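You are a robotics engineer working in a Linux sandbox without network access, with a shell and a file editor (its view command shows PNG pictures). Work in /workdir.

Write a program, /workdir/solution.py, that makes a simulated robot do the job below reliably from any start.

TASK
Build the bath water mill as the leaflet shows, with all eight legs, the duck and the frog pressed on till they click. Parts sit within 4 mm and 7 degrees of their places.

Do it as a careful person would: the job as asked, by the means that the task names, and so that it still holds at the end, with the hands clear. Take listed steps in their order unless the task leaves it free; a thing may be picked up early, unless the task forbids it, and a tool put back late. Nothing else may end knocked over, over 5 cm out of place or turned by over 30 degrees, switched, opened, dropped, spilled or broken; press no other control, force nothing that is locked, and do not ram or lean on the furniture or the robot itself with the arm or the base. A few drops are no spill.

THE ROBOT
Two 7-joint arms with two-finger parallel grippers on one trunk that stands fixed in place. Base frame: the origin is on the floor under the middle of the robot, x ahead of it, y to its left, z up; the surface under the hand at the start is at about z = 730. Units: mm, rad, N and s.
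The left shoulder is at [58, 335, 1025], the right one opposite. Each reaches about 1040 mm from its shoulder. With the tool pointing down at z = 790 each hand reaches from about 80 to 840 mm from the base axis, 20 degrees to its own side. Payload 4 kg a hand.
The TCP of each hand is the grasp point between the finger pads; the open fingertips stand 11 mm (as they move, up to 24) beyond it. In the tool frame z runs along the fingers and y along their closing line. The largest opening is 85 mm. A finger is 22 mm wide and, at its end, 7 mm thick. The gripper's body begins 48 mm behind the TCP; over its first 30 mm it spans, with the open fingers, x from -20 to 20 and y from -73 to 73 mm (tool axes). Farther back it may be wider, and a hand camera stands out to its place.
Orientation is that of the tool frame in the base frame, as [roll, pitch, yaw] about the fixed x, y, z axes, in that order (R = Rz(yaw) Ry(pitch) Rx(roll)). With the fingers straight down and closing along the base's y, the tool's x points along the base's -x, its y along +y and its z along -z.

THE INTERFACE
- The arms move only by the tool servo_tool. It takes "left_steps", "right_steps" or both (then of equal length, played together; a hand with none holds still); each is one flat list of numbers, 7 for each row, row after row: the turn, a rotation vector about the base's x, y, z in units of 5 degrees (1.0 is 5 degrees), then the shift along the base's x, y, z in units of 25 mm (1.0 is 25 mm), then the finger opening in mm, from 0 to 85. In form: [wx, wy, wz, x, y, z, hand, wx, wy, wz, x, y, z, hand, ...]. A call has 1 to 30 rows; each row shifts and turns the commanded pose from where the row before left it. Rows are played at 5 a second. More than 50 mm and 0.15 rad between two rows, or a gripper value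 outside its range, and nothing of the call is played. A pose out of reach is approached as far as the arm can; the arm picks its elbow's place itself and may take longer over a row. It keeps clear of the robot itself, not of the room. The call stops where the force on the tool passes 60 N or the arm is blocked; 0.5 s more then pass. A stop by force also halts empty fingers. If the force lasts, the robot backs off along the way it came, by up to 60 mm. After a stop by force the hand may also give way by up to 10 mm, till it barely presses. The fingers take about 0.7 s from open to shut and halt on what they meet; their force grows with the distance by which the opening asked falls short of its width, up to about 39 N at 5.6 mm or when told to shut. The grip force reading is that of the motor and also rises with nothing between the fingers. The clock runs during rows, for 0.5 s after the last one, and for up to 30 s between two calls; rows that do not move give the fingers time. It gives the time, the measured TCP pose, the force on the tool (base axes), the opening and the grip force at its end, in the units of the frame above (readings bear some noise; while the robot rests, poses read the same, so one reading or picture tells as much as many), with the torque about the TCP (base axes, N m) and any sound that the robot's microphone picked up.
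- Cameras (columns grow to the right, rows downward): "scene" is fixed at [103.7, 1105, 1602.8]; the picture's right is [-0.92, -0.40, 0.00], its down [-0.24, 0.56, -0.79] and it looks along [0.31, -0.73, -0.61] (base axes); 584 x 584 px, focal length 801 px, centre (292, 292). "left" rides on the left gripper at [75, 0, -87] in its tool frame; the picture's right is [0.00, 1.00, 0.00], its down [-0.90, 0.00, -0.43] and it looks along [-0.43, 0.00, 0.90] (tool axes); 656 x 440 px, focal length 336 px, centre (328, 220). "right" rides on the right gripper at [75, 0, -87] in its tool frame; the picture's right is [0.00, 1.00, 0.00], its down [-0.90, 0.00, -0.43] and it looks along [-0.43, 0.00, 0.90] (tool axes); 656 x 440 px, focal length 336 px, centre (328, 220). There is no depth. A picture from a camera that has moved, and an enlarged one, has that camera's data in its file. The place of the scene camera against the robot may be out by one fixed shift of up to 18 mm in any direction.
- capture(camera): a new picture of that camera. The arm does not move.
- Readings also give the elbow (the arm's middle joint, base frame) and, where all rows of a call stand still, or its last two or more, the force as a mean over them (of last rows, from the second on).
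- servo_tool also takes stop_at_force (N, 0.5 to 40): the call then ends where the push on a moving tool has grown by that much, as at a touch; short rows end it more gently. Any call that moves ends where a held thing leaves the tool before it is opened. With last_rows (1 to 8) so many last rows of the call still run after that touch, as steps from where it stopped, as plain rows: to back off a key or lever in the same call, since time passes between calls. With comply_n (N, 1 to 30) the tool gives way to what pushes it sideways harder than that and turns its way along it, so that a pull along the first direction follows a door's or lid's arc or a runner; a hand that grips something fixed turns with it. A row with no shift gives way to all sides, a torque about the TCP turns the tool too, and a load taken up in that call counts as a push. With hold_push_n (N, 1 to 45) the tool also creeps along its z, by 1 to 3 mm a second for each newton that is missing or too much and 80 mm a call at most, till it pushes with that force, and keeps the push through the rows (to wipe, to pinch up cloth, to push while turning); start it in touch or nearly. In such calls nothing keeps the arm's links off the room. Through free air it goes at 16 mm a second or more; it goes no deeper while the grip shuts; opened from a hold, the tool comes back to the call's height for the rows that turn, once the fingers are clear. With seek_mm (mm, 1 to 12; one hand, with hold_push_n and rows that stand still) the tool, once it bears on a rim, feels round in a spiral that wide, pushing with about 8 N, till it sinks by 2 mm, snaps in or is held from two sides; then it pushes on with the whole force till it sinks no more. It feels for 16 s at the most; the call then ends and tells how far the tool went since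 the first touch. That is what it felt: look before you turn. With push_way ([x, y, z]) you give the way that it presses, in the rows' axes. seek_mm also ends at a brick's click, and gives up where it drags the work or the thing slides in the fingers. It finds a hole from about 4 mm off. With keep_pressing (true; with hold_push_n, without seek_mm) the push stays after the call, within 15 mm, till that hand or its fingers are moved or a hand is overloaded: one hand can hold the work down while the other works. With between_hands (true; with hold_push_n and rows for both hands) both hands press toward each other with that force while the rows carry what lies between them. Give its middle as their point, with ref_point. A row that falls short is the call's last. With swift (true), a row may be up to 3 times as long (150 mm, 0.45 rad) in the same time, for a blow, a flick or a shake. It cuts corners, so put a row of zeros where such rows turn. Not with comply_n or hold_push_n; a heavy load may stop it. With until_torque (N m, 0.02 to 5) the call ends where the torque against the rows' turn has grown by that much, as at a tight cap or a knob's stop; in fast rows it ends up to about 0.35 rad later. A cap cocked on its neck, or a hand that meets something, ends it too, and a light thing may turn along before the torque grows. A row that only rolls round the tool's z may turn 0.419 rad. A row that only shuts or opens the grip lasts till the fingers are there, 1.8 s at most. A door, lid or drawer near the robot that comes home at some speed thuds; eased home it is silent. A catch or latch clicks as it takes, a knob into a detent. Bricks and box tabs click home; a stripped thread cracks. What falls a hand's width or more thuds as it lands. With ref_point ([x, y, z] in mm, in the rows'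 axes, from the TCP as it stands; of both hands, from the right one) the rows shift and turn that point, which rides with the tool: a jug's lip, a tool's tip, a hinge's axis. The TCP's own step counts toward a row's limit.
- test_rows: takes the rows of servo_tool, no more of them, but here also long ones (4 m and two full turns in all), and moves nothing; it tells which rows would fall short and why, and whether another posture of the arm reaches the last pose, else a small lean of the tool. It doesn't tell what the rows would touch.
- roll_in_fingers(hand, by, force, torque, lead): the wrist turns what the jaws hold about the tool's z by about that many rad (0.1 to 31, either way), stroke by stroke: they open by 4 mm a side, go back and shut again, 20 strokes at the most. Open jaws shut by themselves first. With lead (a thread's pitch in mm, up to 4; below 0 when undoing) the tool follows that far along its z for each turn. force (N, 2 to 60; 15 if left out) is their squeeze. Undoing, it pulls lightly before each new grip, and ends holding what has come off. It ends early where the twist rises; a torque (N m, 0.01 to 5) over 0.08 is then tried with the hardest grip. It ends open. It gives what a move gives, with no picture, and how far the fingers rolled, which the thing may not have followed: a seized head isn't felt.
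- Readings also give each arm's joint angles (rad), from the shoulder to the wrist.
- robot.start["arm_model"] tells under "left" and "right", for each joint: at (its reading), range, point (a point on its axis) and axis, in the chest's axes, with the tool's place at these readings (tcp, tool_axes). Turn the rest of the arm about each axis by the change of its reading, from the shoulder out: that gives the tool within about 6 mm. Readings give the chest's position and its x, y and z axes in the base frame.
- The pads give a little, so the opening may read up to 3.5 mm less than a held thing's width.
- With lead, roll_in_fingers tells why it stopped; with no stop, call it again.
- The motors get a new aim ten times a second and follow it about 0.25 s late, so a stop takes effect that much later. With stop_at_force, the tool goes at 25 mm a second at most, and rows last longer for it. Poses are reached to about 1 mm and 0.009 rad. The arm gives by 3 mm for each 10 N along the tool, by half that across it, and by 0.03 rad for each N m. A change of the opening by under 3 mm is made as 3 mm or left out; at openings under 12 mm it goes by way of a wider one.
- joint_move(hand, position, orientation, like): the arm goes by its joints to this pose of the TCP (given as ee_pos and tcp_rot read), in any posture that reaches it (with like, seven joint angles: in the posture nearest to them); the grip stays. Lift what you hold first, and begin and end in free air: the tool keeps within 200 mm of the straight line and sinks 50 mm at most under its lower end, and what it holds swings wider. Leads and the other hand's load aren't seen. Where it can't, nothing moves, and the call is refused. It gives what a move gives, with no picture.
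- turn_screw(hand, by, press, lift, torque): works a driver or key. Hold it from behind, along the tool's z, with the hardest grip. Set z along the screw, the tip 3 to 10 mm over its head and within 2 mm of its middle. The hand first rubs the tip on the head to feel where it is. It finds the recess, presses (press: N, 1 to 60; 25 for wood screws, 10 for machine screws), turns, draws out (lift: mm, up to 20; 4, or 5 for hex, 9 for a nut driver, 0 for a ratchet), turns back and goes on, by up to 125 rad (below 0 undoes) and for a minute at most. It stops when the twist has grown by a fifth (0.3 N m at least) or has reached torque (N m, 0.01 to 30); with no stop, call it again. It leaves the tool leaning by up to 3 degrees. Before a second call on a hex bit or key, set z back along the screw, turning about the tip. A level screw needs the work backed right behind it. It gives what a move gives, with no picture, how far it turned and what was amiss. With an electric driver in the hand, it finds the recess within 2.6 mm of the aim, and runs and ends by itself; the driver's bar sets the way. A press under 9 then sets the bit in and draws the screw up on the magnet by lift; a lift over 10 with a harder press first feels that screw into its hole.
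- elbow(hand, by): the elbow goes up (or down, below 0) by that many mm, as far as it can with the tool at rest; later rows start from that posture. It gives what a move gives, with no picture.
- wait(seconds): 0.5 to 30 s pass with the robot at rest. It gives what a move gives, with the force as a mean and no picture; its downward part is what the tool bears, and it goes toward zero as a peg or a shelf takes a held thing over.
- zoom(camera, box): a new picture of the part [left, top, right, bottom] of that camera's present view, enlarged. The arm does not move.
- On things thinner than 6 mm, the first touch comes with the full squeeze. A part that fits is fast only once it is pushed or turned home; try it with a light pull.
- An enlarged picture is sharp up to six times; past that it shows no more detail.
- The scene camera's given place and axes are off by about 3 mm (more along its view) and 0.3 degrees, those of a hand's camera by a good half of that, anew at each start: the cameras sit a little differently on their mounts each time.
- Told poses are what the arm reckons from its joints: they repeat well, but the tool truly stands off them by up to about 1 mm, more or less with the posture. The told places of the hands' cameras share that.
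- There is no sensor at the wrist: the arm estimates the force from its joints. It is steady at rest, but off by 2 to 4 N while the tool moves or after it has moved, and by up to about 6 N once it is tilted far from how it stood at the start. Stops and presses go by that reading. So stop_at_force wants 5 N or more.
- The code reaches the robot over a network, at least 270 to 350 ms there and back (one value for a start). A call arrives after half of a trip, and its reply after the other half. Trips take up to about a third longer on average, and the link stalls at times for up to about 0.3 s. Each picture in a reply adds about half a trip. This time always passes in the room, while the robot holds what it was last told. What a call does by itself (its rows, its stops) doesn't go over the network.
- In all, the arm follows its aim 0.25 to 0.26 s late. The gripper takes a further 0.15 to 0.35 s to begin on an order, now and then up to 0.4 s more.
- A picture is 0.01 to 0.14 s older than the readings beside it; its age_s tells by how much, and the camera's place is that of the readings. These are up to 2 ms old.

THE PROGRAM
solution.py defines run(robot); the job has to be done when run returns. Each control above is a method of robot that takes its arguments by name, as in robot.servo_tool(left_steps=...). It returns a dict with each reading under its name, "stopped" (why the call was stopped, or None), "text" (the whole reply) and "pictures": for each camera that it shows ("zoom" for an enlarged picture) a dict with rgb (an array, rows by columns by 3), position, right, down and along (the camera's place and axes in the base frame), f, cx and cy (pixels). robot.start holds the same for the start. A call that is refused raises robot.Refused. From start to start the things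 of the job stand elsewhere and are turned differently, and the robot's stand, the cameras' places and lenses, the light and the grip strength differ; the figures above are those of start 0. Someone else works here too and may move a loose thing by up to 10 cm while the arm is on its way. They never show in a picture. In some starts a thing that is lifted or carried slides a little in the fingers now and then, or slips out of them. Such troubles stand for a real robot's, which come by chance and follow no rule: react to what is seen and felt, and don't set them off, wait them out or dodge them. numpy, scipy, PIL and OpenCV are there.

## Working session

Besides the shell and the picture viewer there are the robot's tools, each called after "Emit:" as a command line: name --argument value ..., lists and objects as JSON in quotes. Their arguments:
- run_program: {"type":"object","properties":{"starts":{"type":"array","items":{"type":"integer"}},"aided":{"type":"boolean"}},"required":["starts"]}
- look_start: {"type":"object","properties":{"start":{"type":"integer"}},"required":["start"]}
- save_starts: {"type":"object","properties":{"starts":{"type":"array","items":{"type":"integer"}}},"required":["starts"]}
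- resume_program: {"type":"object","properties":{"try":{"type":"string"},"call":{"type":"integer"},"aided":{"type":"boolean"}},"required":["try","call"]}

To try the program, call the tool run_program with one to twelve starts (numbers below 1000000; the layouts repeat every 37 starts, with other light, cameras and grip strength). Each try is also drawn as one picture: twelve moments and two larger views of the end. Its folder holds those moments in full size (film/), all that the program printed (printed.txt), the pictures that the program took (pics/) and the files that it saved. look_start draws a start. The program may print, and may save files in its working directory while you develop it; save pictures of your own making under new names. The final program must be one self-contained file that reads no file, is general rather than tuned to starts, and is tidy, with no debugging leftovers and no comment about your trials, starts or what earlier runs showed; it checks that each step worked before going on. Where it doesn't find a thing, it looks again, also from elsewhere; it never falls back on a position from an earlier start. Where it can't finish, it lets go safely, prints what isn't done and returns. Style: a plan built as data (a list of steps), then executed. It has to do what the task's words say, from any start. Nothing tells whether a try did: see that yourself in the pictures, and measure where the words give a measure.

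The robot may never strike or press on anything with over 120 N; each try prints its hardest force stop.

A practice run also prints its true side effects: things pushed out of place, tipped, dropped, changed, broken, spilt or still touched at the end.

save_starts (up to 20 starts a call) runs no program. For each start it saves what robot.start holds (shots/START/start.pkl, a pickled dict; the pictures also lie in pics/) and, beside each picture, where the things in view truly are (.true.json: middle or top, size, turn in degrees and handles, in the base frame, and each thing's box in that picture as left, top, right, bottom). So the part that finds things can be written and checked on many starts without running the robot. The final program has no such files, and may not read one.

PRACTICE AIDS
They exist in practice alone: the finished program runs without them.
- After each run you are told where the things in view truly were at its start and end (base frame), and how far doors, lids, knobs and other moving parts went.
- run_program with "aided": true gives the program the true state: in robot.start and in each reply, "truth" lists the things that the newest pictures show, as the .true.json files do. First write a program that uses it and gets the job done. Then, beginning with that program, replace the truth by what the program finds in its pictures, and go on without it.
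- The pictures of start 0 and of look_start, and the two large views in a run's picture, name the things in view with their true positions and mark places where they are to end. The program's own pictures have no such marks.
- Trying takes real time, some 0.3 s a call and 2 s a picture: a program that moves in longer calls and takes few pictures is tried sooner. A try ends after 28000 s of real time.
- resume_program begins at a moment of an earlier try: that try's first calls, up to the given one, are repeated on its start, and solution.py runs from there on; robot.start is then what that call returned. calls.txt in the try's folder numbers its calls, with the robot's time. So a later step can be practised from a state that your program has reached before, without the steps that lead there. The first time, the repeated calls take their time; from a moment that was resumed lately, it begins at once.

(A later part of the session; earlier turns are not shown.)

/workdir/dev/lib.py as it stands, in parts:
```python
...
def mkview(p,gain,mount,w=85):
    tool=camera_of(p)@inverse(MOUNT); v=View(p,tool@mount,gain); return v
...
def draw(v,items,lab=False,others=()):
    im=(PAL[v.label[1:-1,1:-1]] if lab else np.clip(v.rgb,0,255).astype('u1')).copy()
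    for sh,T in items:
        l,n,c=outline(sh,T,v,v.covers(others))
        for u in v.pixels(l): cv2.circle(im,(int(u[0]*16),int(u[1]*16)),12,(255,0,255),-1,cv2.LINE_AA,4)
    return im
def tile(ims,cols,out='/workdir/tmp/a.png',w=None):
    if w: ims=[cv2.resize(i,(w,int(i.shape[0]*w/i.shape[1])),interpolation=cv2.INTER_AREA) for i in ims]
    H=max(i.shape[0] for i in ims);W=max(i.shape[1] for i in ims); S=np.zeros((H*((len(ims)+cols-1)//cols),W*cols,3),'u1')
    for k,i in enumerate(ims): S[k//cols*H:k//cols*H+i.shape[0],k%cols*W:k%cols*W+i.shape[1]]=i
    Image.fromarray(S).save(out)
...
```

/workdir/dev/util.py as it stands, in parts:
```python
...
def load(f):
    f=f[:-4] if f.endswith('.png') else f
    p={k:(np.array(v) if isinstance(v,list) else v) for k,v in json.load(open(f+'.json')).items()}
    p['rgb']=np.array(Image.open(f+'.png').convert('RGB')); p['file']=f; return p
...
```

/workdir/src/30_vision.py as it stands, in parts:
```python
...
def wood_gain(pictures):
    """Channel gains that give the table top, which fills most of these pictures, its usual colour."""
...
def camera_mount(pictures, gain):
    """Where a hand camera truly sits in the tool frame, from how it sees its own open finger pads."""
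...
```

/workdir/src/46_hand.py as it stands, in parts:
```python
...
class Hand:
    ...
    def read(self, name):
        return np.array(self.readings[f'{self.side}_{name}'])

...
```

View /workdir/tmp/a.png

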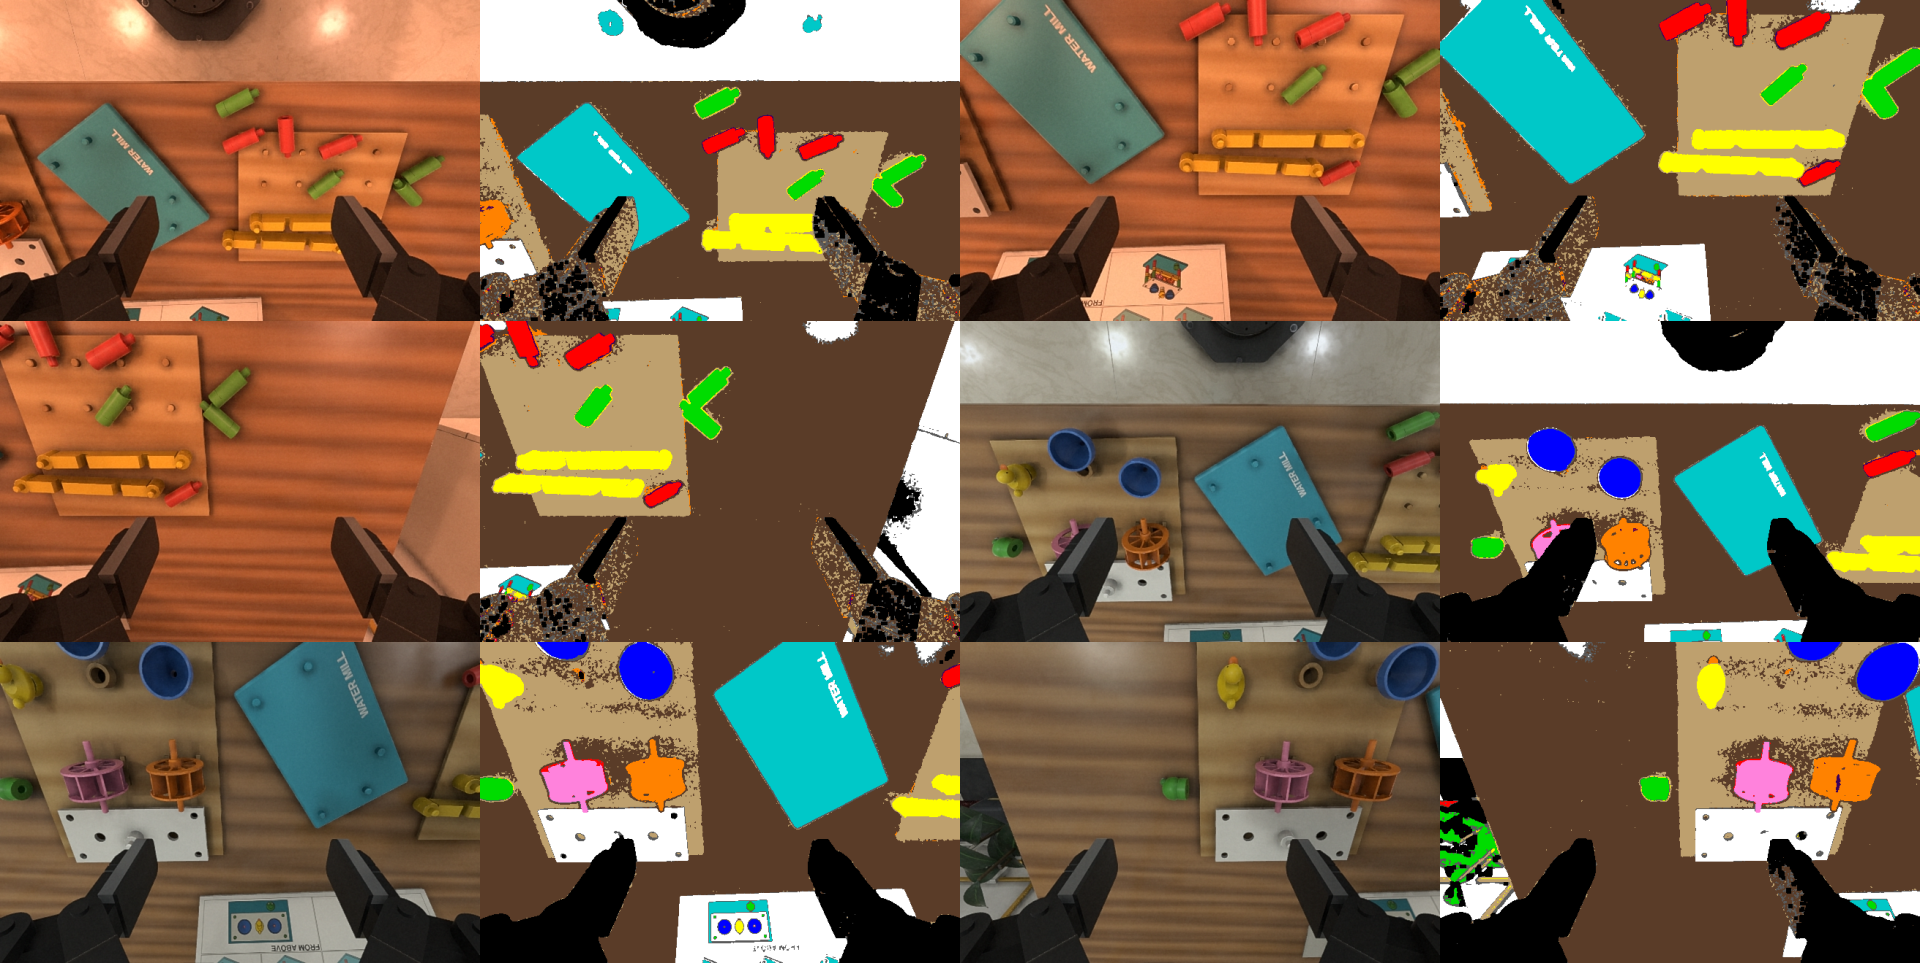

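```bash
cd /workdir/dev; cat > ../tmp/v449b.py <<'E'
from lib import *
d='/workdir/runs/051_start449/'
ims=[]
h='left'
fs=sorted(glob.glob(d+f'pics/*_{h}.png'),key=lambda f:int(f.split('/')[-1].split('_')[0])); ps=[load(f) for f in fs[1:7]]; g=wood_gain(ps); m=camera_mount(ps,g); print(len(fs))
zs=sorted(glob.glob(d+f'pics/*_zoom*.png'),key=lambda f:int(f.split('/')[-1].split('_')[0])); print(len(zs))
for f in fs[7::max(1,len(fs)//5)][:4]+zs[3:60:7][:8]:
    p=load(f); v=mkview(p,g,m); ims+=[np.clip(v.rgb,0,255).astype('u1'),draw(v,[],lab=True)]
tile(ims,6,w=320)
v=mkview(ps[2],g,m)
for uv in((195,315),(175,300),(230,320),(455,315),(475,300),(420,320),(100,400),(560,400)): print(uv,ps[2]['rgb'][uv[1],uv[0]],v.rgb[uv[1],uv[0]].round())
E
python3 -c "import sys;sys.path.insert(0,'.');exec(open('../tmp/v449b.py').read())"; cat ../src/46_hand.py
```

```text
399
131
(195, 315) [57 31 18] [46. 36. 27.]
(175, 300) [114  75  53] [96. 91. 85.]
(230, 320) [176  91  49] [146. 110.  77.]
(455, 315) [56 29 17] [48. 35. 26.]
(475, 300) [59 35 22] [51. 43. 36.]
(420, 320) [185  94  50] [154. 114.  78.]
(100, 400) [44 27 16] [36. 32. 25.]
(560, 400) [51 31 21] [42. 36. 32.]
# ---------------------------------------------------------------- one hand

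DOWN = np.diag([-1.0, 1, -1])
ARMS_APART, HEADROOM, HIGH, WIDE = 170, 80, 995, 85


class Mishap(Exception):
    """Something went otherwise than planned."""


class Lost(Mishap):
    """Things are not where they were."""


class Refusal(Mishap):
    """The robot would not make a move."""


class Hand:
    def __init__(self, robot, side, readings):
        self.robot, self.side, self.readings = robot, side, readings
        self.sign = 1 if side == 'left' else -1
        chest = pose(readings['chest position'], np.array(readings['chest axes']).T)
        self.chain = Chain(readings['arm_model'][side], chest)
        self.mount, self.gain, self.lens = MOUNT, np.ones(3), readings['pictures'][side]
        self.other = None
        self.opening = WIDE  # as it was asked for
        self.held, self.grip = None, None  # the part in the fingers, and its pose in the tool frame
        self.first_grip, self.first_width = None, None  # that pose and the opening before any sliding
        self.source = None  # where the held part lay
        self.post, self.post_bones = None, None  # where the hand waits, and where its arm is then
        self.bias = None  # how far its camera is out at the post, against that of the other hand
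        self.shunned = []  # tool poses that are better not tried again

    def read(self, name):
        return np.array(self.readings[f'{self.side}_{name}'])

    @property
    def tool(self):
        return pose(self.read('ee_pos'), Rotation.from_euler('xyz', self.read('tcp_rot')).as_matrix())

    @property
    def width(self):
        return round(float(self.read('grip_width')))

    @property
    def posture(self):
        return self.read('joint angles')

    @property
    def bones(self):
        return self.chain.bones(self.tool, self.read('elbow'))

    @property
    def body(self):
        """The hand's skin, with what it holds."""
        own = hand_skin(5 * round(self.width / 5))
        if self.held is None:
            return own
        load = apply(self.grip, self.held.shape.skin)
        return Skin(np.r_[own.points, load], np.r_[own.coarseness, np.full(len(load), 3)])

    def ease(self, tools, headroom=HEADROOM):
        """How awkward each tool pose is (inf: out of reach), and the best swivel for it."""
        q, room, elbows = self.chain.postures(tools)
        higher, more_room, _ = self.chain.postures(shifted(tools, headroom * EZ))
        room = np.minimum(room, more_room) * (np.abs(higher - q).max(-1) < 1.2) * (elbows[..., 2] > TABLE + 230)
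        cost = np.where(room > 0.08, 0.12 / np.clip(room, 0.08, 0.6) - 0.2, np.inf)
        cost += 0.3 * (SWIVELS + 0.6 * self.sign) ** 2
        rows, swivel = np.arange(len(tools)), cost.argmin(1)
        cost, bones = cost[rows, swivel], self.chain.bones(tools, elbows[rows, swivel])
        ahead = bones[:, 6:, 0].min(1)
        cost += np.where(ahead > 145, np.maximum(180 - ahead, 0) / 20, np.inf)
        if self.other.post is not None:
            cost[separation(bones + 50 * EZ, self.other.post_bones) < ARMS_APART + 10] = np.inf
        for tool in self.shunned:
            aside = np.linalg.norm(tools[:, :2, 3] - tool[:2, 3], axis=1)
            cost += 3 * ((aside < 20) & (apart(tools, tool)[1] < 20))
        return cost, swivel

    def call(self, control, **arguments):
        try:
            reply = getattr(self.robot, control)(**arguments)
        except self.robot.Refused as refusal:
            raise Refusal(f'{control} was refused: {refusal}') from None
        self.readings.update(reply)
        if self.held is not None:
            self.held.pose = self.tool @ self.grip
            self.held.clicked |= any('heard' in line and 'snap' in line for line in reply['text'].splitlines())
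            if self.width < 8 and not self.held.clicked:
                lost, self.held = self.held, None
                lost.pose = None
                raise Mishap(f'the {lost.kind.name} slipped out')
        return reply

    def play(self, steps, **options):
        """Plays rows of a turn (rad) and a shift (mm); tells whether all of them ran."""
        rows = np.c_[steps / np.repeat([np.radians(5), 25], 3), np.full(len(steps), self.opening)]
        calls = ({f'{self.side}_steps': rows[i:i + 30].ravel().tolist(), **options} for i in range(0, len(rows), 30))
        return not any(self.call('servo_tool', **arguments)['stopped'] for arguments in calls)

    def glide(self, goal, pace=25, guard=None):
        """Goes straight to a pose, by pace mm a row; tells whether it did so without a touch of guard N."""
        here = self.tool
        step = np.r_[log_rot(goal[:3, :3] @ here[:3, :3].T), goal[:3, 3] - here[:3, 3]]
        count = int(max(np.linalg.norm(step[:3]) / 0.08, np.linalg.norm(step[3:]) / pace)) + 1
        return self.play(np.tile(step / count, (count, 1)), **({'stop_at_force': guard} if guard else {}))

    def go(self, goal, pace=25, guard=None):
        """Glides to a pose that ought to be free."""
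        free = self.glide(goal, pace, guard)
        if free and max(apart(self.tool, goal)) > 2:
            free = self.glide(goal, pace, guard)
        if not free or max(apart(self.tool, goal)) > 5:
            self.shunned.append(goal)
            raise Mishap(f'the {self.side} hand fell short')

    def rise(self, mm, pace=15):
        self.glide(shifted(self.tool, mm * EZ), pace)

    def back_off(self, mm):
        """Rises, unless the hand is high already or the other arm is over it."""
        if self.tool[2, 3] < HIGH and separation(self.bones + mm * EZ, self.other.bones) > ARMS_APART - 20:
            self.rise(mm)

    def assume(self, posture):
        """Goes to a posture by the joints; tells whether the robot would."""
        tool = self.chain.forward(posture)[0]
        try:
            reply = self.call('joint_move', hand=self.side, position=tool[:3, 3].tolist(), like=posture.tolist(),
                              orientation=Rotation.from_matrix(tool[:3, :3]).as_euler('xyz').tolist())
        except Refusal:
            return False
        if reply['stopped']:
            raise Mishap(f'the {self.side} arm was stopped: {reply["stopped"]}')
        return True

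    def swing(self, path):
        """Follows a line of postures in pieces, which leave the robot no room for a way of its own, and in shorter
        ones if it refuses; tells whether it did."""
        if len(path) <= 16 and self.assume(path[-1]):
            return True
        return len(path) > 7 and all(map(self.swing, np.array_split(path, 2)))

    def fingers(self, opening):
        if min(opening, WIDE) != self.opening:
            self.opening = float(min(opening, WIDE))
            self.play(np.zeros((1, 6)))
            self.play(np.zeros((2, 6)))

    def press(self, newtons, **options):
        self.play(np.zeros((9, 6)), hold_push_n=newtons, push_way=[0, 0, -1], **options)

    def ease_off(self, unloaded):
        """Rises till the tool hardly presses, given what the upward force read in free air."""
        for _ in range(3):
            push = self.read('ft_force')[2] - unloaded
            if push > 5:
                self.rise(0.35 * push, 4)

    def picture(self, at=None, radius=None):
        """A new picture, and where the hands are; with at, it is enlarged to show that radius round this point."""
        control, arguments = 'capture', {}
        if at is not None:
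            local, size = point(inverse(self.tool @ self.mount), at), np.array(self.lens['rgb'].shape[1::-1])
            scale = self.lens['f'] / max(local[2], 1)
            half = size * max(radius * scale / size[1], 0.11)
            if half[1] < 0.45 * size[1]:
                middle = np.clip(local[:2] * scale + (self.lens['cx'], self.lens['cy']), half, size - half)
                control, arguments = 'zoom', {'box': np.r_[middle - half, middle + half].tolist()}
        picture = self.call(control, camera=self.side, **arguments)['pictures']['zoom' if arguments else self.side]
        return dict(picture, hands=[([s for s, _ in gripper(hand.width)], hand.tool) for hand in (self, self.other)])

    def view(self, at=None, radius=None):
        return self.view_of(self.picture(at, radius))

    def view_of(self, picture):
        view = View(picture, camera_of(picture) @ inverse(MOUNT) @ self.mount, self.gain)
        view.hands = [s for solids, tool in picture['hands'] for s in silhouettes(solids, tool, view)]
        return view


def separation(bones, others):
    return np.linalg.norm(bones[..., None, :] - others, axis=-1).min((-1, -2))


def viewpoints(target, distances, slopes, headings=np.arange(0, 360, 30), twists=np.arange(0, 360, 45)):
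    """Tool poses whose camera looks at the target from these slopes off the vertical; at twist 0 it is underneath."""
    distance, slope, azimuth, twist = grid(distances, slopes, headings, twists).T
    rot = turn(EZ, azimuth) @ turn(EY, slope) @ turn(EZ, twist + 90) @ DOWN
    return pose(target - distance[:, None] * rot[:, :, 2], rot) @ inverse(MOUNT)
```

View /workdir/tmp/a.png

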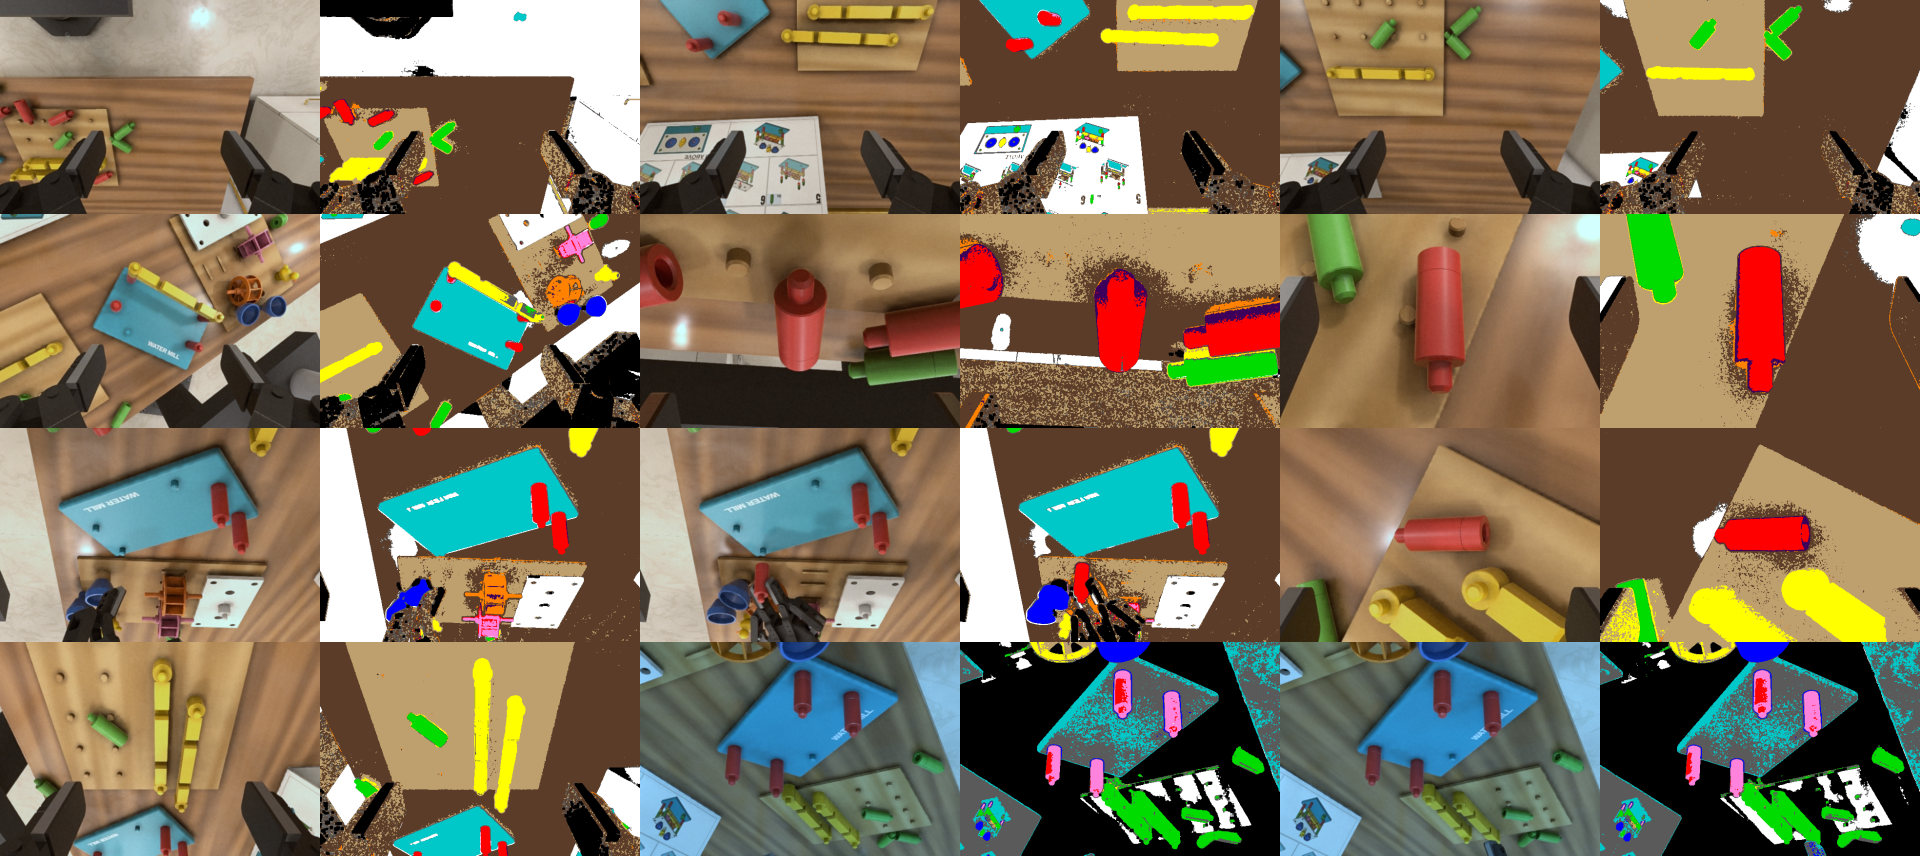

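```bash
cd /workdir; cat src/70_job.py; cat build.sh
```

```text
# ---------------------------------------------------------------- the job

class Step:
    """One part to put on: the leaflet's step, the kind of part, its seat on the base and whether it clicks."""

    def __init__(self, number, kind, at, clicks=False, facing=0):
        self.number, self.kind, self.seat, self.clicks = number, kind, pose(at, turn(EZ, facing)), clicks


POSTS = [(x, y + CENTRE_LINE) for x, y in CORNERS]
BEAM_LEVEL = BASE_TOP + LEG_LENGTH
DECK_LEVEL = BEAM_LEVEL + BEAM_HEIGHT + LEG_LENGTH
HOPPER_LEVEL = DECK_LEVEL + DECK_THICKNESS - HOPPER_STEM
PLAN = [
    *(Step(2, RED_LEG, (x, y, BASE_TOP), clicks=True) for x, y in POSTS),
    *(Step(3, BEAM, (0, CENTRE_LINE + y, BEAM_LEVEL)) for y in (-BEAM_GAP, BEAM_GAP)),
    Step(4, ORANGE_WHEEL, (-NOTCH, CENTRE_LINE, BEAM_LEVEL + AXLE_SEAT)),
    Step(4, PINK_WHEEL, (NOTCH, CENTRE_LINE, BEAM_LEVEL + AXLE_SEAT)),
    *(Step(5, GREEN_LEG, (x, y, BEAM_LEVEL + BEAM_HEIGHT), clicks=True) for x, y in POSTS),
    Step(6, DECK, (0, CENTRE_LINE, DECK_LEVEL)),
    *(Step(7, HOPPER, (x, CENTRE_LINE, HOPPER_LEVEL)) for x in (-HOPPER_HOLE, HOPPER_HOLE)),
    Step(8, FROG, (*FROG_STUD, BASE_TOP), clicks=True, facing=-90),
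    Step(8, DUCK, (0, CENTRE_LINE, DECK_LEVEL + PEDESTAL), clicks=True, facing=-90),
]

TRIES, PLACE_MM, PLACE_DEGREES = 24, 4.5, 6
PULL, RELEASE_GAPS = 45, (5, 4, 3, 2.5)
LEANS = np.r_[ONCE, [pose(rot=turn(axis, degrees)) for axis in (EX, EY) for degrees in (-5, -2.5, 2.5, 5)]]


class Stuck(Exception):
    """The job cannot go on."""


class Job(Bench):
    """Carries out a plan."""

    def __init__(self, robot, plan):
        super().__init__(robot)
        self.plan, self.pulls = plan, 0

    def seat(self, step):
        return self.base.pose @ step.seat

    def to_do(self):
        return [step for step in self.plan if not any(t.step is step for t in self.things)]

    def on_mill(self, thing):
        return np.all(np.abs(point(inverse(self.base.pose), thing.middle)[:2]) < (128, 83))

    def is_home(self, thing, where, step):
        """Whether a part, seen at that pose, is as the step wants it."""
        mm, degrees = apart(nearest_twin(thing.kind, self.seat(step), where), where)
        return thing.clicked and mm < 2 * PLACE_MM if step.clicks else mm < PLACE_MM and degrees < PLACE_DEGREES

    def book(self, thing, step):
        thing.step, thing.pose = step, nearest_twin(thing.kind, self.seat(step), thing.pose)

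    # -- choosing

    def options(self, thing, *gone, grasps=None):
        grasps = grasps or HANDLING[thing.kind].grasps
        return Options(self.hands, self.relief(*gone), self.relief(thing, *gone), thing, grasps)

    def parts_for(self, step):
        return [t for t in self.loose() if t.kind is step.kind]

    def choose(self, step, parts, *gone):
        """The best move that takes one of these parts to the step's seat, or to a rest on the way there."""
        seat, options = self.seat(step), [self.options(t, *gone) for t in parts]
        moves = [o.direct(seat) for o in options]
        if min((m.cost for m in moves if m), default=np.inf) > 2 * REGRASP:
            options.sort(key=lambda o: o.picks.min())
            moves += [o.by_rest(self.table, seat) for o in options[:2]]
        return min(filter(None, moves), key=lambda m: m.cost, default=None)

    def put_aside(self, thing, *gone):
        """A move that takes a part to a free spot, by a nudged grasp if no other will do."""
        grasps = HANDLING[thing.kind].grasps
        moves = (self.options(thing, *gone, grasps=each).by_rest(self.table) for each in (grasps, nudged(grasps)))
        return next(filter(None, moves), None)

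    def uncover(self, thing):
        """A move that takes a laid part off the mill again, if that helps to get at a loose one."""
        pinned = BEAM if any(t.kind is GREEN_LEG for t in self.built()) else None
        laid = [t for t in self.built()[1:] if not t.step.clicks and t.kind is not pinned]
        laid.sort(key=lambda t: (-t.step.number, np.linalg.norm(t.middle - thing.middle)))
        move = laid and self.put_aside(thing, *laid) and self.put_aside(laid[0])
        if not move:
            return None
        move.thing.step = None
        return move

    def make_room(self, step, enough):
        """A move that takes away a loose thing near the step's seat or parts; with enough, one that frees the way."""
        parts = self.parts_for(step)
        spots = np.concatenate([apply(t.pose, t.shape.corners) for t in parts] + [self.seat(step)[None, :3, 3]])
        gaps = {t: t.shape.beyond(spots, t.pose).min() for t in self.loose() if t not in parts}
        for thing in sorted((t for t in gaps if gaps[t] < 90), key=gaps.get):
            if self.put_aside(thing) and (not enough or self.choose(step, parts, thing)):
                self.inspect(thing)
                move = self.put_aside(thing)
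                if move:
                    return move
        return None

    def tidy_mill(self, step):
        """Looks at loose parts on the mill: books those that are home, and gives a move for one that isn't."""
        for thing in [t for t in self.loose() if self.on_mill(t)]:
            self.inspect(thing)
            home = [s for s in self.to_do() if s.kind is thing.kind and self.is_home(thing, thing.pose, s)]
            if home:
                self.book(thing, home[0])
                continue
            thing.clicked = False
            wanted = thing.kind is step.kind and step in self.to_do()
            move = (wanted and self.choose(step, [thing])) or self.put_aside(thing) or self.uncover(thing)
            if move:
                return move
        return None

    def next_move(self, step):
        """A move towards a step, planned on a close look at the part that it takes; None if no part can be taken."""
        parts, seen = self.parts_for(step), []
        if not parts:
            raise Lost(f'no loose {step.kind.name} is known')
        while True:
            move = self.choose(step, seen[-1:]) or self.choose(step, parts)
            unseen = [t for t in ([move.thing] if move else parts) if t not in seen]
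            if not unseen:
                return move
            seen.append(unseen[0])
            self.inspect(unseen[0], move and move.hand)

    def get_out(self, step):
        """A move or else a push that brings one of the step's parts out of a tight place."""
        options = [self.options(t) for t in self.parts_for(step)]
        moves = [self.put_aside(o.thing) for o in options if not np.isfinite(o.picks).any()]
        if not any(moves):
            moves = [push for o in options for push in o.pushes(self.table, self.base.pose[:3, :3])]
        return min((m for m in moves if m and np.isfinite(m.cost)), key=lambda m: m.cost, default=None)

    def frog_out_of_reach(self):
        """Whether the hands would hardly get round the finished mill to the frog's seat."""
        step, grasps = next(s for s in self.plan if s.kind is FROG), HANDLING[FROG].grasps
        mill = [Thing(s.kind, self.seat(s)) for s in self.plan[:self.plan.index(step)]]
        cost = grasp_costs(self.hands, Relief(self.known(*self.loose()) + mill), self.seat(step)[None], ONCE, grasps)[0]
        return cost[..., grasps.firm].min() > 1.5

    # -- handling

    def headway(self, tool):
        """How far above a pose the open hand is clear of everything."""
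        heights = np.arange(40, 200, 10)
        room = self.relief().clearance(shifted(tool, np.outer(heights - 8, EZ)), hand_skin(WIDE))
        return heights[np.argmax(room > 4)]

    def confirm(self, hand, thing):
        """A last look from above the grasp, which makes sure that the part still lies there."""
        views, others = [hand.view(thing.middle, thing.shape.reach + 15)], self.known(thing)
        found = fit(thing.shape, thing.pose, views, others, (1.5, 1.5, 1.5, 1.5, 1.5, 0.5), COARSE[1:], slack=0.2)
        rival = refine(thing.kind, thing.pose, views, others, spread=(1.5, 1.5, 30, 30, 30, 0.5))
        moved = rival.share > found.share + 0.1 and not thing.kind.alike(rival.pose, thing.pose, 4, 10)
        if moved or (found.count > 40 and found.share < 0.35):
            thing.pose = rival.pose if moved else thing.pose
            raise Mishap(f'the {thing.kind.name} has moved')
        thing.pose = found.pose

    def pick_up(self, move):
        hand, thing = move.hand, move.thing
        self.park(hand.other)
        if move.rest is None and hand.other.bias is None:
            self.look_at_mill(hand)
        hand.fingers(WIDE)
        goal = thing.pose @ move.grasp
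        self.travel(hand, shifted(goal, self.headway(goal) * EZ))
        self.confirm(hand, thing)
        goal = thing.pose @ move.grasp
        hand.fingers(move.width + 2 * move.gap)
        hand.go(shifted(goal, 30 * EZ), guard=10)
        if not hand.glide(goal, 3, guard=7) and apart(hand.tool, goal)[0] > 2.5:
            hand.shunned.append(goal)
            raise Lost(f'the fingers met something by the {thing.kind.name}')
        hand.fingers(0)
        if not -7 < hand.width - move.width < 6:
            hand.shunned.append(goal)
            hand.fingers(max(move.width, hand.width) + 2 * move.gap)
            raise Mishap(f'the fingers missed the {thing.kind.name}')
        hand.held, hand.grip = thing, pinched(thing.kind, inverse(hand.tool) @ thing.pose, inverse(move.grasp))
        hand.first_grip, hand.first_width, hand.source = hand.grip, hand.width, thing.pose
        hand.rise(12, 4)
        hand.rise(40)
        self.measure(hand, [hand.view()])

    def push_free(self, push):
        """Pushes a part that the fingers cannot get round into the open."""
        hand, thing, start, way = push.hand, push.thing, push.start, unit(push.stroke)
        self.park(hand.other)
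        hand.fingers(0)
        self.travel(hand, shifted(start, 30 * EZ), guard=10)
        hand.go(start, 3, guard=7)
        hand.shunned.append(start)
        hand.glide(shifted(start, push.stroke), 3, guard=8)
        thing.pose = shifted(thing.pose, max((hand.tool[:3, 3] - start[:3, 3]) @ way - RUN_UP, 0) * way)
        hand.glide(shifted(hand.tool, -RUN_UP * way), 4, guard=8)
        hand.rise(self.headway(hand.tool))
        hand.fingers(WIDE)

    def draw_near(self):
        """Draws the bare base some way towards the robot, by the frog's stud."""
        self.pulls += 1
        self.look_at_mill(self.hands[int(self.base.middle[1] < 0)])
        stud = self.base.pose @ pose((*FROG_STUD, BASE_TOP))
        cost, twin, _ = grasp_costs(self.hands, self.relief(), stud[None], ROUND, STUD_GRASPS, PICK_GAPS)
        if not np.isfinite(cost).any():
            raise Mishap('the base cannot be drawn nearer')
        side, _, grasp = np.unravel_index(cost.argmin(), cost.shape)
        hand, goal = self.hands[side], stud @ ROUND[twin[side, 0, grasp]] @ STUD_GRASPS.pose[grasp]
        self.park(hand.other)
        hand.fingers(30)
        self.travel(hand, shifted(goal, 30 * EZ), guard=10)
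        hand.go(goal, 3, guard=7)
        hand.fingers(0)
        hand.glide(shifted(hand.tool, -PULL * EX), 2, guard=14)
        self.put_mill(shifted(self.base.pose, (hand.tool - goal)[:3, 3] * (1, 1, 0)))
        self.let_go(hand)
        self.survey()

    def measure(self, hand, views):
        """Finds how the held part sits in the fingers, which it may have slid in; tells whether it was seen."""
        thing = hand.held
        regripped = abs(hand.width - hand.first_width) > 2
        found, slid = fit_in_hand(thing, hand.tool, hand.first_grip, views, self.known(thing), regripped)
        if found.share < 0.25:
            return False
        thing.pose, hand.grip = found.pose, inverse(hand.tool) @ found.pose
        if slid and len(views) > 1:
            hand.first_grip = hand.grip
        return True

    def holding_pose(self, hand, targets, twins=None):
        """The best tool pose that has the held part at one of the targets, or None. A part that can swivel between
        the pads may lean a little there, if the hand needs the room."""
        kind = hand.held.kind
        twins, leans = kind.twins if twins is None else twins, ONCE if HANDLING[kind].flat else LEANS
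        degrees = apart(leans, pose())[1]
        grasps = Grasps(leans @ inverse(hand.grip), np.full(len(leans), hand.width), 1.2 * degrees, None)
        (cost,), (twin,), _ = grasp_costs([hand], self.relief(), targets, twins, grasps, (1.5,), 35)
        if not np.isfinite(cost).any():
            return None
        target, lean = np.unravel_index(cost.argmin(), cost.shape)
        return targets[target] @ twins[twin[target, lean]] @ grasps.pose[lean]

    def seating_pose(self, hand, target, twins=None):
        goal = self.holding_pose(hand, target[None], twins)
        if goal is None:
            raise Mishap(f'the {hand.held.kind.name} is not held fit for its seat')
        return goal

    def let_go(self, hand):
        """Opens the fingers as far as there is room for, and lifts them off."""
        relief = self.relief()
        room = [relief.clearance(hand.tool[None], hand_skin(hand.width, gap))[0] for gap in RELEASE_GAPS]
        hand.held = None
        hand.fingers(hand.width + 2 * RELEASE_GAPS[np.minimum(room, TIGHTEST).argmax()])
        hand.rise(15, 4)
        hand.rise(self.headway(hand.tool))
        hand.fingers(WIDE)

    def set_down(self, hand, rest=None):
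        """Leaves the held part at a rest; without one, or if that can't be, at any; else where it came from."""
        thing = hand.held
        goal = None if rest is None else self.holding_pose(hand, rest[None])
        if goal is None:
            goal = self.holding_pose(hand, rest_poses(thing.kind, self.relief(), self.table))
        if goal is None:
            goal = hand.source @ inverse(hand.grip)
        rest = goal @ hand.grip
        self.travel(hand, shifted(goal, 30 * EZ), guard=10)
        self.measure(hand, [hand.view()])
        goal, unloaded = nearest_twin(thing.kind, rest, thing.pose) @ inverse(hand.grip), hand.read('ft_force')[2]
        hand.shunned.append(goal)
        if hand.glide(shifted(goal, 14 * EZ), guard=8):
            hand.glide(shifted(goal, -2.5 * EZ), 1.2, guard=5)
        if hand.tool[2, 3] - goal[2, 3] > 3:
            hand.press(8)
        hand.ease_off(unloaded)
        self.let_go(hand)

    def line_up(self, hand, step, height):
        """Brings the held part to that height straight over its seat, by sight; gives the tool pose that seats it."""
        thing = hand.held
        for _ in range(6):
            if not self.measure(hand, self.watch(hand)):
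                raise Mishap(f'the {thing.kind.name} is not to be seen in the fingers')
            if thing.kind is FROG:
                thing.pose = frog_by_its_eyes(thing.pose, hand.view(thing.middle, 32))
                hand.grip = inverse(hand.tool) @ thing.pose
            goal = self.seating_pose(hand, nearest_twin(thing.kind, self.seat(step), thing.pose), ONCE)
            corners = apply(hand.grip, thing.shape.corners)
            miss = apply(shifted(goal, height * EZ), corners) - apply(hand.tool, corners)
            if np.all(np.abs(miss) < (0.6, 0.6, 1.5)):
                break
            hand.go(shifted(goal, height * EZ), 4, guard=8)
        return goal

    def slide_on(self, hand, goal, seek):
        """Lowers the held part till it is seated, feeling for the way in if it catches; tells whether it is."""
        hand.glide(goal, 1.2, guard=6)
        for short, options in ((2.5, {}), (5, {'seek_mm': seek})):
            if hand.tool[2, 3] - goal[2, 3] > short and not hand.held.clicked:
                hand.press(10, **options)
        return hand.held.clicked or abs(hand.tool[2, 3] - goal[2, 3]) < 5

    def fit_part(self, hand, step):
        """Puts the held part on its seat, and presses it home if it is one that clicks."""
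        thing, rise = hand.held, HANDLING[step.kind].rise
        self.travel(hand, shifted(self.seating_pose(hand, self.seat(step)), (rise + 14) * EZ), guard=10)
        for seek in (2.5, 3.5, 4.5):
            goal, unloaded = self.line_up(hand, step, rise), hand.read('ft_force')[2]
            seated = self.slide_on(hand, goal, seek)
            for newtons in (22, 28, 34) if seated and step.clicks else ():
                if not thing.clicked:
                    hand.press(newtons)
            hand.ease_off(unloaded)
            if thing.clicked or (seated and not step.clicks):
                self.let_go(hand)
                return self.check(hand, thing, step)
            hand.go(shifted(goal, (rise + 2) * EZ), 4)
        hand.shunned.append(goal)
        hand.other.bias = None
        raise Mishap(f'the {thing.kind.name} does not go onto its seat')

    def check(self, hand, placed, step):
        """Books the part if it is seen on its seat; so too the topmost of the parts that are only laid on."""
        views = self.watch(hand)
        self.book(placed, step)
        laid = [t for t in self.built()[1:] if not t.step.clicks]
        laid = [t for t in laid if t.step.number == max(u.step.number for u in laid) and t is not placed]
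        for thing in [placed] + laid:
            found = fit(thing.shape, thing.pose, views, self.known(thing), (3, 3, 3, 2, 2, 2), depth=0.005)
            home = found.share > 0.35 and self.is_home(thing, found.pose, thing.step)
            if (thing is placed or found.count > 100) and not home:
                thing.step, thing.pose = None, found.pose

    def recover(self, lost):
        """Gets the hands free and empty after a mishap."""
        for hand in self.hands:
            if hand.held is not None and hand.held.clicked:
                self.let_go(hand)
            hand.back_off(40)
            if hand.held is not None:
                self.measure(hand, [hand.view()])
        if lost:
            self.survey()
        for hand in self.hands:
            if hand.held is not None:
                self.park(hand.other)
                self.set_down(hand)

    def advance(self, step):
        """Makes one move towards a step."""
        if len(self.built()) == 1 and self.pulls < 3 and self.frog_out_of_reach():
            self.draw_near()
            return
        move = self.tidy_mill(step)
        if move is None and step not in self.to_do():
            return
        move = (move or self.next_move(step) or self.make_room(step, enough=True) or self.get_out(step)
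                or self.make_room(step, enough=False))
        if move is None:
            raise Lost(f'no way to take a {step.kind.name}')
        if isinstance(move, Push):
            self.push_free(move)
            return
        self.pick_up(move)
        if move.rest is None:
            self.fit_part(move.hand, step)
        else:
            self.set_down(move.hand, move.rest)

    def execute(self):
        """Works through the plan in the leaflet's order; like parts go to their farthest seats first."""
        self.survey()
        if self.base.pose is None:
            raise Stuck('the base is not to be found')
        groups = itertools.groupby(self.plan, lambda step: step.kind)
        self.plan = [step for _, group in groups for step in sorted(group, key=lambda s: -self.seat(s)[0, 3])]
        tries, trouble, known = Counter(), None, 0
        while self.to_do():
            step = self.to_do()[0]
            tries[step] += 1
            if tries[step] > TRIES:
                raise Stuck(f'the {step.kind.name} would not go on')
            try:
                if trouble:
                    self.recover(isinstance(trouble, Lost) or len(self.known()) < known)
                trouble, known = None, len(self.known())
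                self.advance(step)
            except Mishap as mishap:
                trouble = mishap
                tries[step] += 2 * isinstance(mishap, Lost)
                print(f'Step {step.number}: {mishap}.')

    def withdraw(self):
        """Puts down what is still held, in the end on whatever is under it, and takes the hands clear."""
        for hand in self.hands:
            for attempt in range(4):
                with contextlib.suppress(Mishap):
                    if hand.held is not None and attempt < 2:
                        self.recover(False)
                    elif hand.held is not None:
                        below = shifted(hand.tool, (TABLE - hand.tool[2, 3]) * EZ)
                        if not hand.glide(below, 4, guard=6):
                            self.let_go(hand)
                    if hand.post is not None:
                        self.park(hand)


def run(robot):
    job = Job(robot, PLAN)
    try:
        job.execute()
    except (Stuck, Mishap) as trouble:
        print(f'Stopped: {trouble}.')
    job.withdraw()
    for step in job.to_do():
        print(f'Not done: step {step.number}, the {step.kind.name}.')
    if not job.to_do():
        print('The mill is built.')
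#!/bin/bash
# build.sh [dev [extra.py]]
cd /workdir
python - "$@" <<'P'
import glob,sys
s=''.join(open(f).read().rstrip('\n')+'\n\n\n' for f in sorted(glob.glob('src/*.py'))).rstrip('\n')+'\n'
if len(sys.argv)>1:
    for f in sys.argv[2:]: s+=open(f).read()
    s+=open('dev/footer.py').read()
open('solution.py','w').write(s); compile(s,'solution.py','exec'); print(s.count('\n'),'lines')
P
```

```bash
cd /workdir; cat src/10_geom.py | head -50; cat src/33_kinds.py src/50_planner.py
```

```text
"""Builds the bath water mill.

The job is a list of steps (PLAN). Things are found by fitting the outlines of their shapes to the hand cameras'
pictures. For each step the robot picks a hand and a grasp, regrasping or making room where it must, lines the part
up with its seat by sight, lowers or presses it home, and looks whether it sits there. Units: mm, N and degrees.
"""
import contextlib
import copy
import functools
import itertools
from collections import Counter, namedtuple

import cv2
import numpy as np
from scipy import ndimage
from scipy.spatial import ConvexHull
from scipy.spatial.transform import Rotation

# ---------------------------------------------------------------- geometry

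EX, EY, EZ = np.eye(3)
TABLE = 730.0


def unit(v):
    v = np.asarray(v, float)
    return v / np.maximum(np.linalg.norm(v, axis=-1, keepdims=True), 1e-12)


def turn(axis, degrees):
    """Rotation matrices about an axis; degrees may be an array."""
    return Rotation.from_rotvec(np.radians(np.multiply.outer(degrees, unit(axis)))).as_matrix()


def log_rot(rot):
    return Rotation.from_matrix(rot).as_rotvec()


def exp_rot(vec):
    return Rotation.from_rotvec(vec).as_matrix()


def angle(a, b):
    """Angle between two directions in degrees."""
    return np.degrees(np.arccos(np.clip(np.sum(unit(a) * unit(b), -1), -1, 1)))


def align(a, b):
    """The least rotation that takes direction a to direction b."""
    return exp_rot(unit(np.cross(a, b) + 1e-12 * np.roll(a, 1)) * np.radians(angle(a, b)))
# ---------------------------------------------------------------- kinds of things

ONCE, HALF_TURNS, ROUND = pose()[None], spins(EZ, 180), spins(EZ, 15)


class Kind:
    """What is known about a kind of thing."""

    def __init__(self, name, shape, twins=ONCE, lookalikes=(), tumbled=0.0, boxy=False, headings=(0, 360), sure=0.8):
        self.name, self.shape = name, shape
        self.twins = twins  # turns that leave it the same
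        self.lookalikes = lookalikes  # turns and slides that leave its outline much the same
        self.tumbled = tumbled  # how likely it is not to stand upright; 0: it lies flat on the table
        self.boxy = boxy  # it comes to rest on a flat side
        self.headings = headings  # between which it is turned on the table
        self.sure = sure  # the share of its outline that leaves no doubt

    def alike(self, a, b, mm, degrees):
        far = np.linalg.norm(point(a, self.shape.middle) - point(b, self.shape.middle))
        return far < mm and apart(a @ self.twins, b)[1].min() < degrees


class Thing:
    def __init__(self, kind, where=None):
        self.kind, self.shape, self.pose = kind, kind.shape, where
        self.step = None  # the step of the plan that has put it on the mill
        self.clicked = False

    @property
    def middle(self):
        return point(self.pose, self.shape.middle)


def slides(axis, *distances):
    return [pose(side * mm * axis) for mm in distances for side in (-1, 1)]


def rolls(middle, *degrees):
    return [turned(pose(), turn(EX, each), middle * EZ) for each in degrees]


def leg_kind(name, colour):
    return Kind(name, leg_shape(colour), ROUND, rolls(LEG_LENGTH / 2, 180) + slides(EZ, 15), 0.9)


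def wheel_kind(name, colour):
    return Kind(name, wheel_shape(colour), product(HALF_TURNS, spins(EY, 15)), tumbled=0.3)


LEAFLET = Kind('leaflet', leaflet_shape(), headings=(-30, 30), sure=0.6)
LEG_BOARD = Kind('leg board', leg_board_shape(), headings=(-125, -55), sure=0.5)
WHEEL_BOARD = Kind('wheel board', wheel_board_shape(), headings=(-125, -55), sure=0.5)
BASE = Kind('base', base_shape(), HALF_TURNS)
RED_LEG, GREEN_LEG = leg_kind('red leg', RED), leg_kind('green leg', GREEN)
BEAM = Kind('beam', beam_shape(), HALF_TURNS, slides(EX, 20, 40, 60, 80) + rolls(12, 0, 90, -90), 0.3, boxy=True)
ORANGE_WHEEL, PINK_WHEEL = wheel_kind('orange wheel', ORANGE), wheel_kind('pink wheel', PINK)
DECK = Kind('deck', deck_shape(), HALF_TURNS, slides(EX, 20, 40, 60) + slides(EY, 20) + rolls(3.4, 0, 180), 0.1,
            boxy=True, sure=0.7)
HOPPER = Kind('hopper', hopper_shape(), ROUND, rolls(46, 180), 0.7)
FROG = Kind('frog', frog_shape(), lookalikes=spins(EZ, 40)[1:], tumbled=0.7, sure=0.75)
DUCK = Kind('duck', duck_shape(), tumbled=0.8)


# ---------------------------------------------------------------- choosing grasps

Move = namedtuple('Move', 'cost hand thing grasp width gap rest')
Push = namedtuple('Push', 'cost hand thing start stroke')
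RUN_UP, SHORTEST_PUSH, LONGEST_PUSH = 8, 36, 132
STEEPEST, TIGHTEST, REGRASP = 68, 1.4, 3.0
PICK_GAPS, RELEASE_GAP = (10, 7, 4.5, 2.5), 4


def grasp_costs(hands, relief, poses, twins, grasps, gaps=(RELEASE_GAP,), askew=12, bystanders=None):
    """What it costs each hand to hold a part at each pose by each grasp; the best twin and finger gap for that.

    bystanders: the relief of what must not get between the fingers.
    """
    tools = poses[:, None, None] @ (twins[:, None] @ grasps.pose)
    shape, tools = tools.shape[:3], tools.reshape(-1, 4, 4)
    tilt, roll = angle(tools[:, :3, 2], -EZ), np.abs(90 - angle(tools[:, :3, 1], EZ))
    cost, gap = np.full((len(hands), len(tools)), np.inf), np.zeros(len(tools))
    some = np.flatnonzero((tilt < STEEPEST) & (roll < askew))
    for part in np.array_split(some, len(some) // 1000 + 1):
        cost[:, part] = [hand.ease(tools[part])[0] + 0.7 * (tilt[part] / 45) ** 2 + roll[part] / 20 for hand in hands]
    widths = np.broadcast_to(grasps.width, shape).ravel()
    for width in np.unique(widths):
        some = np.flatnonzero((widths == width) & np.isfinite(cost).any(0))
        fitting = [min(g, (WIDE - width) / 2) for g in gaps]
        room = np.array([relief.clearance(tools[some], hand_skin(width, g)) for g in fitting])
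        if bystanders:
            room = np.minimum(room, [bystanders.clearance(tools[some], jaws_skin(width, g)) for g in fitting])
        best = room.max(0)
        cost[:, some] += np.where(best >= TIGHTEST, 1.5 * (ROOMY / np.maximum(best, TIGHTEST) - 1), np.inf)
        gap[some] = np.array(fitting)[room.argmax(0)]
    cost = cost.reshape(-1, *shape) + grasps.cost / 2
    return cost.min(2), cost.argmin(2), gap.reshape(shape)


def free_spots(relief, table, count):
    """Flat places on the table with much room round them, well away from its edge and from each other."""
    points = grid(np.arange(280, 760, 10), np.arange(-560, 561, 10), [TABLE])
    points[:, 2] = relief.height(points)
    points = points[(beyond(table.planes, points) < -55) & (points[:, 2] < TABLE + 10)]
    room = np.full(len(points), 110.0)
    for radius in range(100, 0, -5):
        step = relief.height(points[:, None] + lathe([(radius, 0)], sides=48)) - points[:, 2:]
        room[(step.max(1) > (1.5 if radius < 35 else 10)) | ((step.min(1) < -1.5) & (radius < 35))] = radius
    worth, chosen = np.where(room >= 35, room - 0.12 * np.linalg.norm(points[:, :2] - (480, 0), axis=1), -np.inf), []
    while len(chosen) < count and np.isfinite(worth).any():
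        chosen.append(points[worth.argmax()])
        worth[np.linalg.norm(points - chosen[-1], axis=1) < 110] = -np.inf
    return chosen


def rest_poses(kind, relief, table):
    """Poses in which a part can be left at free spots."""
    poses, axis = [], HANDLING[kind].axis
    for spot, rest in itertools.product(free_spots(relief, table, 6), HANDLING[kind].rests):
        alike = len(kind.twins) > 2 and abs(rest @ axis)[2] > 0.99
        for rot in turn(EZ, np.arange(0, 1 if alike else 360, 30)) @ rest:
            poses.append(pose(spot - np.r_[(rot @ kind.shape.middle)[:2], (kind.shape.corners @ rot[2]).min()], rot))
    poses = np.reshape(poses, (-1, 4, 4))
    body = Skin(kind.shape.skin, np.full(len(kind.shape.skin), 2))
    return poses[relief.clearance(shifted(poses, 5 * EZ), body) > 4]


class Options:
    """The ways to move one loose part: straight to a seat, to a rest from which it can get there, or by a push.

    It takes the relief of the table both with the part and without it.
    """

    def __init__(self, hands, relief, without, thing, grasps):
        self.hands, self.thing, self.kind, self.relief, self.without = hands, thing, thing.kind, relief, without
        self.grasps, self.level = grasps, levelling(thing.kind, thing.pose)
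        self.picks, self.twins, self.gaps = self.costs(relief, (thing.pose @ self.level)[None], PICK_GAPS, without)

    def costs(self, relief, poses, gaps=(RELEASE_GAP,), bystanders=None):
        askew = 28 if HANDLING[self.kind].axis is None else 12
        return grasp_costs(self.hands, relief, poses, self.kind.twins, self.grasps, gaps, askew, bystanders)

    def seating(self, seat):
        return np.where(self.grasps.firm, self.costs(self.without, (seat @ self.level)[None])[0], np.inf)

    def best(self, onward, rests=(None,)):
        """The cheapest move, given what it costs to go on with each hand, destination and grasp; or None."""
        total = self.picks + onward
        if not np.isfinite(total).any():
            return None
        hand, place, grasp = np.unravel_index(total.argmin(), total.shape)
        twin = self.twins[hand, 0, grasp]
        tool = self.level @ self.kind.twins[twin] @ self.grasps.pose[grasp]
        return Move(total.min(), self.hands[hand], self.thing, tool, self.grasps.width[grasp],
                    self.gaps[0, twin, grasp], rests[place])

    def direct(self, seat):
        return self.best(self.seating(seat))

    def by_rest(self, table, seat=None):
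        """A move to a rest; with a seat, to one from which at most three more moves lead there."""
        if not np.isfinite(self.picks).any():
            return None
        rests = rest_poses(self.kind, self.without, table)
        holding = self.costs(self.without, rests)[0]
        togo = np.where(rests[:, 2, 2] > 0.99, 0.0, 1.0)
        if seat is not None:
            togo = (holding + self.seating(seat)).min((0, 2))
            for _ in range(2):
                onward = (holding + togo[:, None]).min(1, keepdims=True, initial=np.inf)
                togo = np.minimum(togo, (holding + onward).min((0, 2)) + 2 * REGRASP)
        return self.best(holding + togo[:, None] + REGRASP, rests @ inverse(self.level))

    def plight(self, by):
        """How hemmed in and how hard to take the part would be if it were shifted so."""
        around = lathe([(self.thing.shape.reach * k + 20, 0) for k in (0.3, 0.8, 1.3)], self.thing.middle + by)
        picks = self.costs(self.without, shifted(self.thing.pose @ self.level, by)[None])[0]
        return np.minimum(self.without.height(around) - TABLE, 50).mean() / 3 + min(picks.min(), 10)

    def pushes(self, table, axes):
        """Pushes with the shut fingertips that bring the part into the open; some run along it or the given axes."""
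        own, middle, fingers = apply(self.thing.pose, self.thing.shape.skin), self.thing.middle, hand_skin(0)
        core = Skin(0.6 * (own - middle) + middle, np.ones(len(own)))
        azimuth, tilt, spin = grid(np.arange(0, 360, 30), (0, 20, 40, 55), np.arange(0, 360, 90)).T
        rots = axes @ turn(EZ, azimuth) @ turn(EY, tilt) @ turn(EZ, spin) @ DOWN
        tools = pose(middle - tip(0) * rots[:, :, 2], rots)
        tools = shifted(tools, np.outer(own[:, 2].min() + 6 - apply(tools, fingers.points)[..., 2].min(1), EZ))
        lengthwise = np.linalg.svd((own - middle) * (1, 1, 0), full_matrices=False)[2][0]
        for way in [lengthwise, -lengthwise, *axes[:, 0] @ turn(EZ, np.arange(0, 360, 15))]:
            behind, aside = (middle - own) @ way, (middle - own) @ np.cross(EZ, way)
            glancing = abs(aside[behind > behind.max() - 1].mean()) * behind.max() / 400
            starts = shifted(tools, -(behind.max() + RUN_UP + 9) * way)
            room = self.relief.clearance(starts, fingers)
            for mm in range(12, LONGEST_PUSH + 1, 12):
                room = np.minimum(room, self.without.clearance(shifted(starts, mm * way), fingers))
                free = self.without.clearance(pose([mm * way]), core)[0] > 0 and room.max() >= TIGHTEST
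                if not free or beyond(table.planes, middle + mm * way) > -70:
                    break
                if mm >= SHORTEST_PUSH:
                    cost = np.where(room >= TIGHTEST, ROOMY / np.maximum(room, TIGHTEST), np.inf)
                    cost += self.plight((mm - RUN_UP) * way) + (tilt / 45) ** 2 + mm / 100 + glancing
                    for hand in self.hands:
                        total = cost + hand.ease(starts)[0] + hand.ease(shifted(starts, mm * way))[0]
                        yield Push(total.min(), hand, self.thing, starts[total.argmin()], mm * way)
```

```bash
cd /workdir; ./build.sh; awk 'length>120' solution.py; cp solution.py old/solution_052.py; cp -r src old/src_052
```

```text
2137 lines
```

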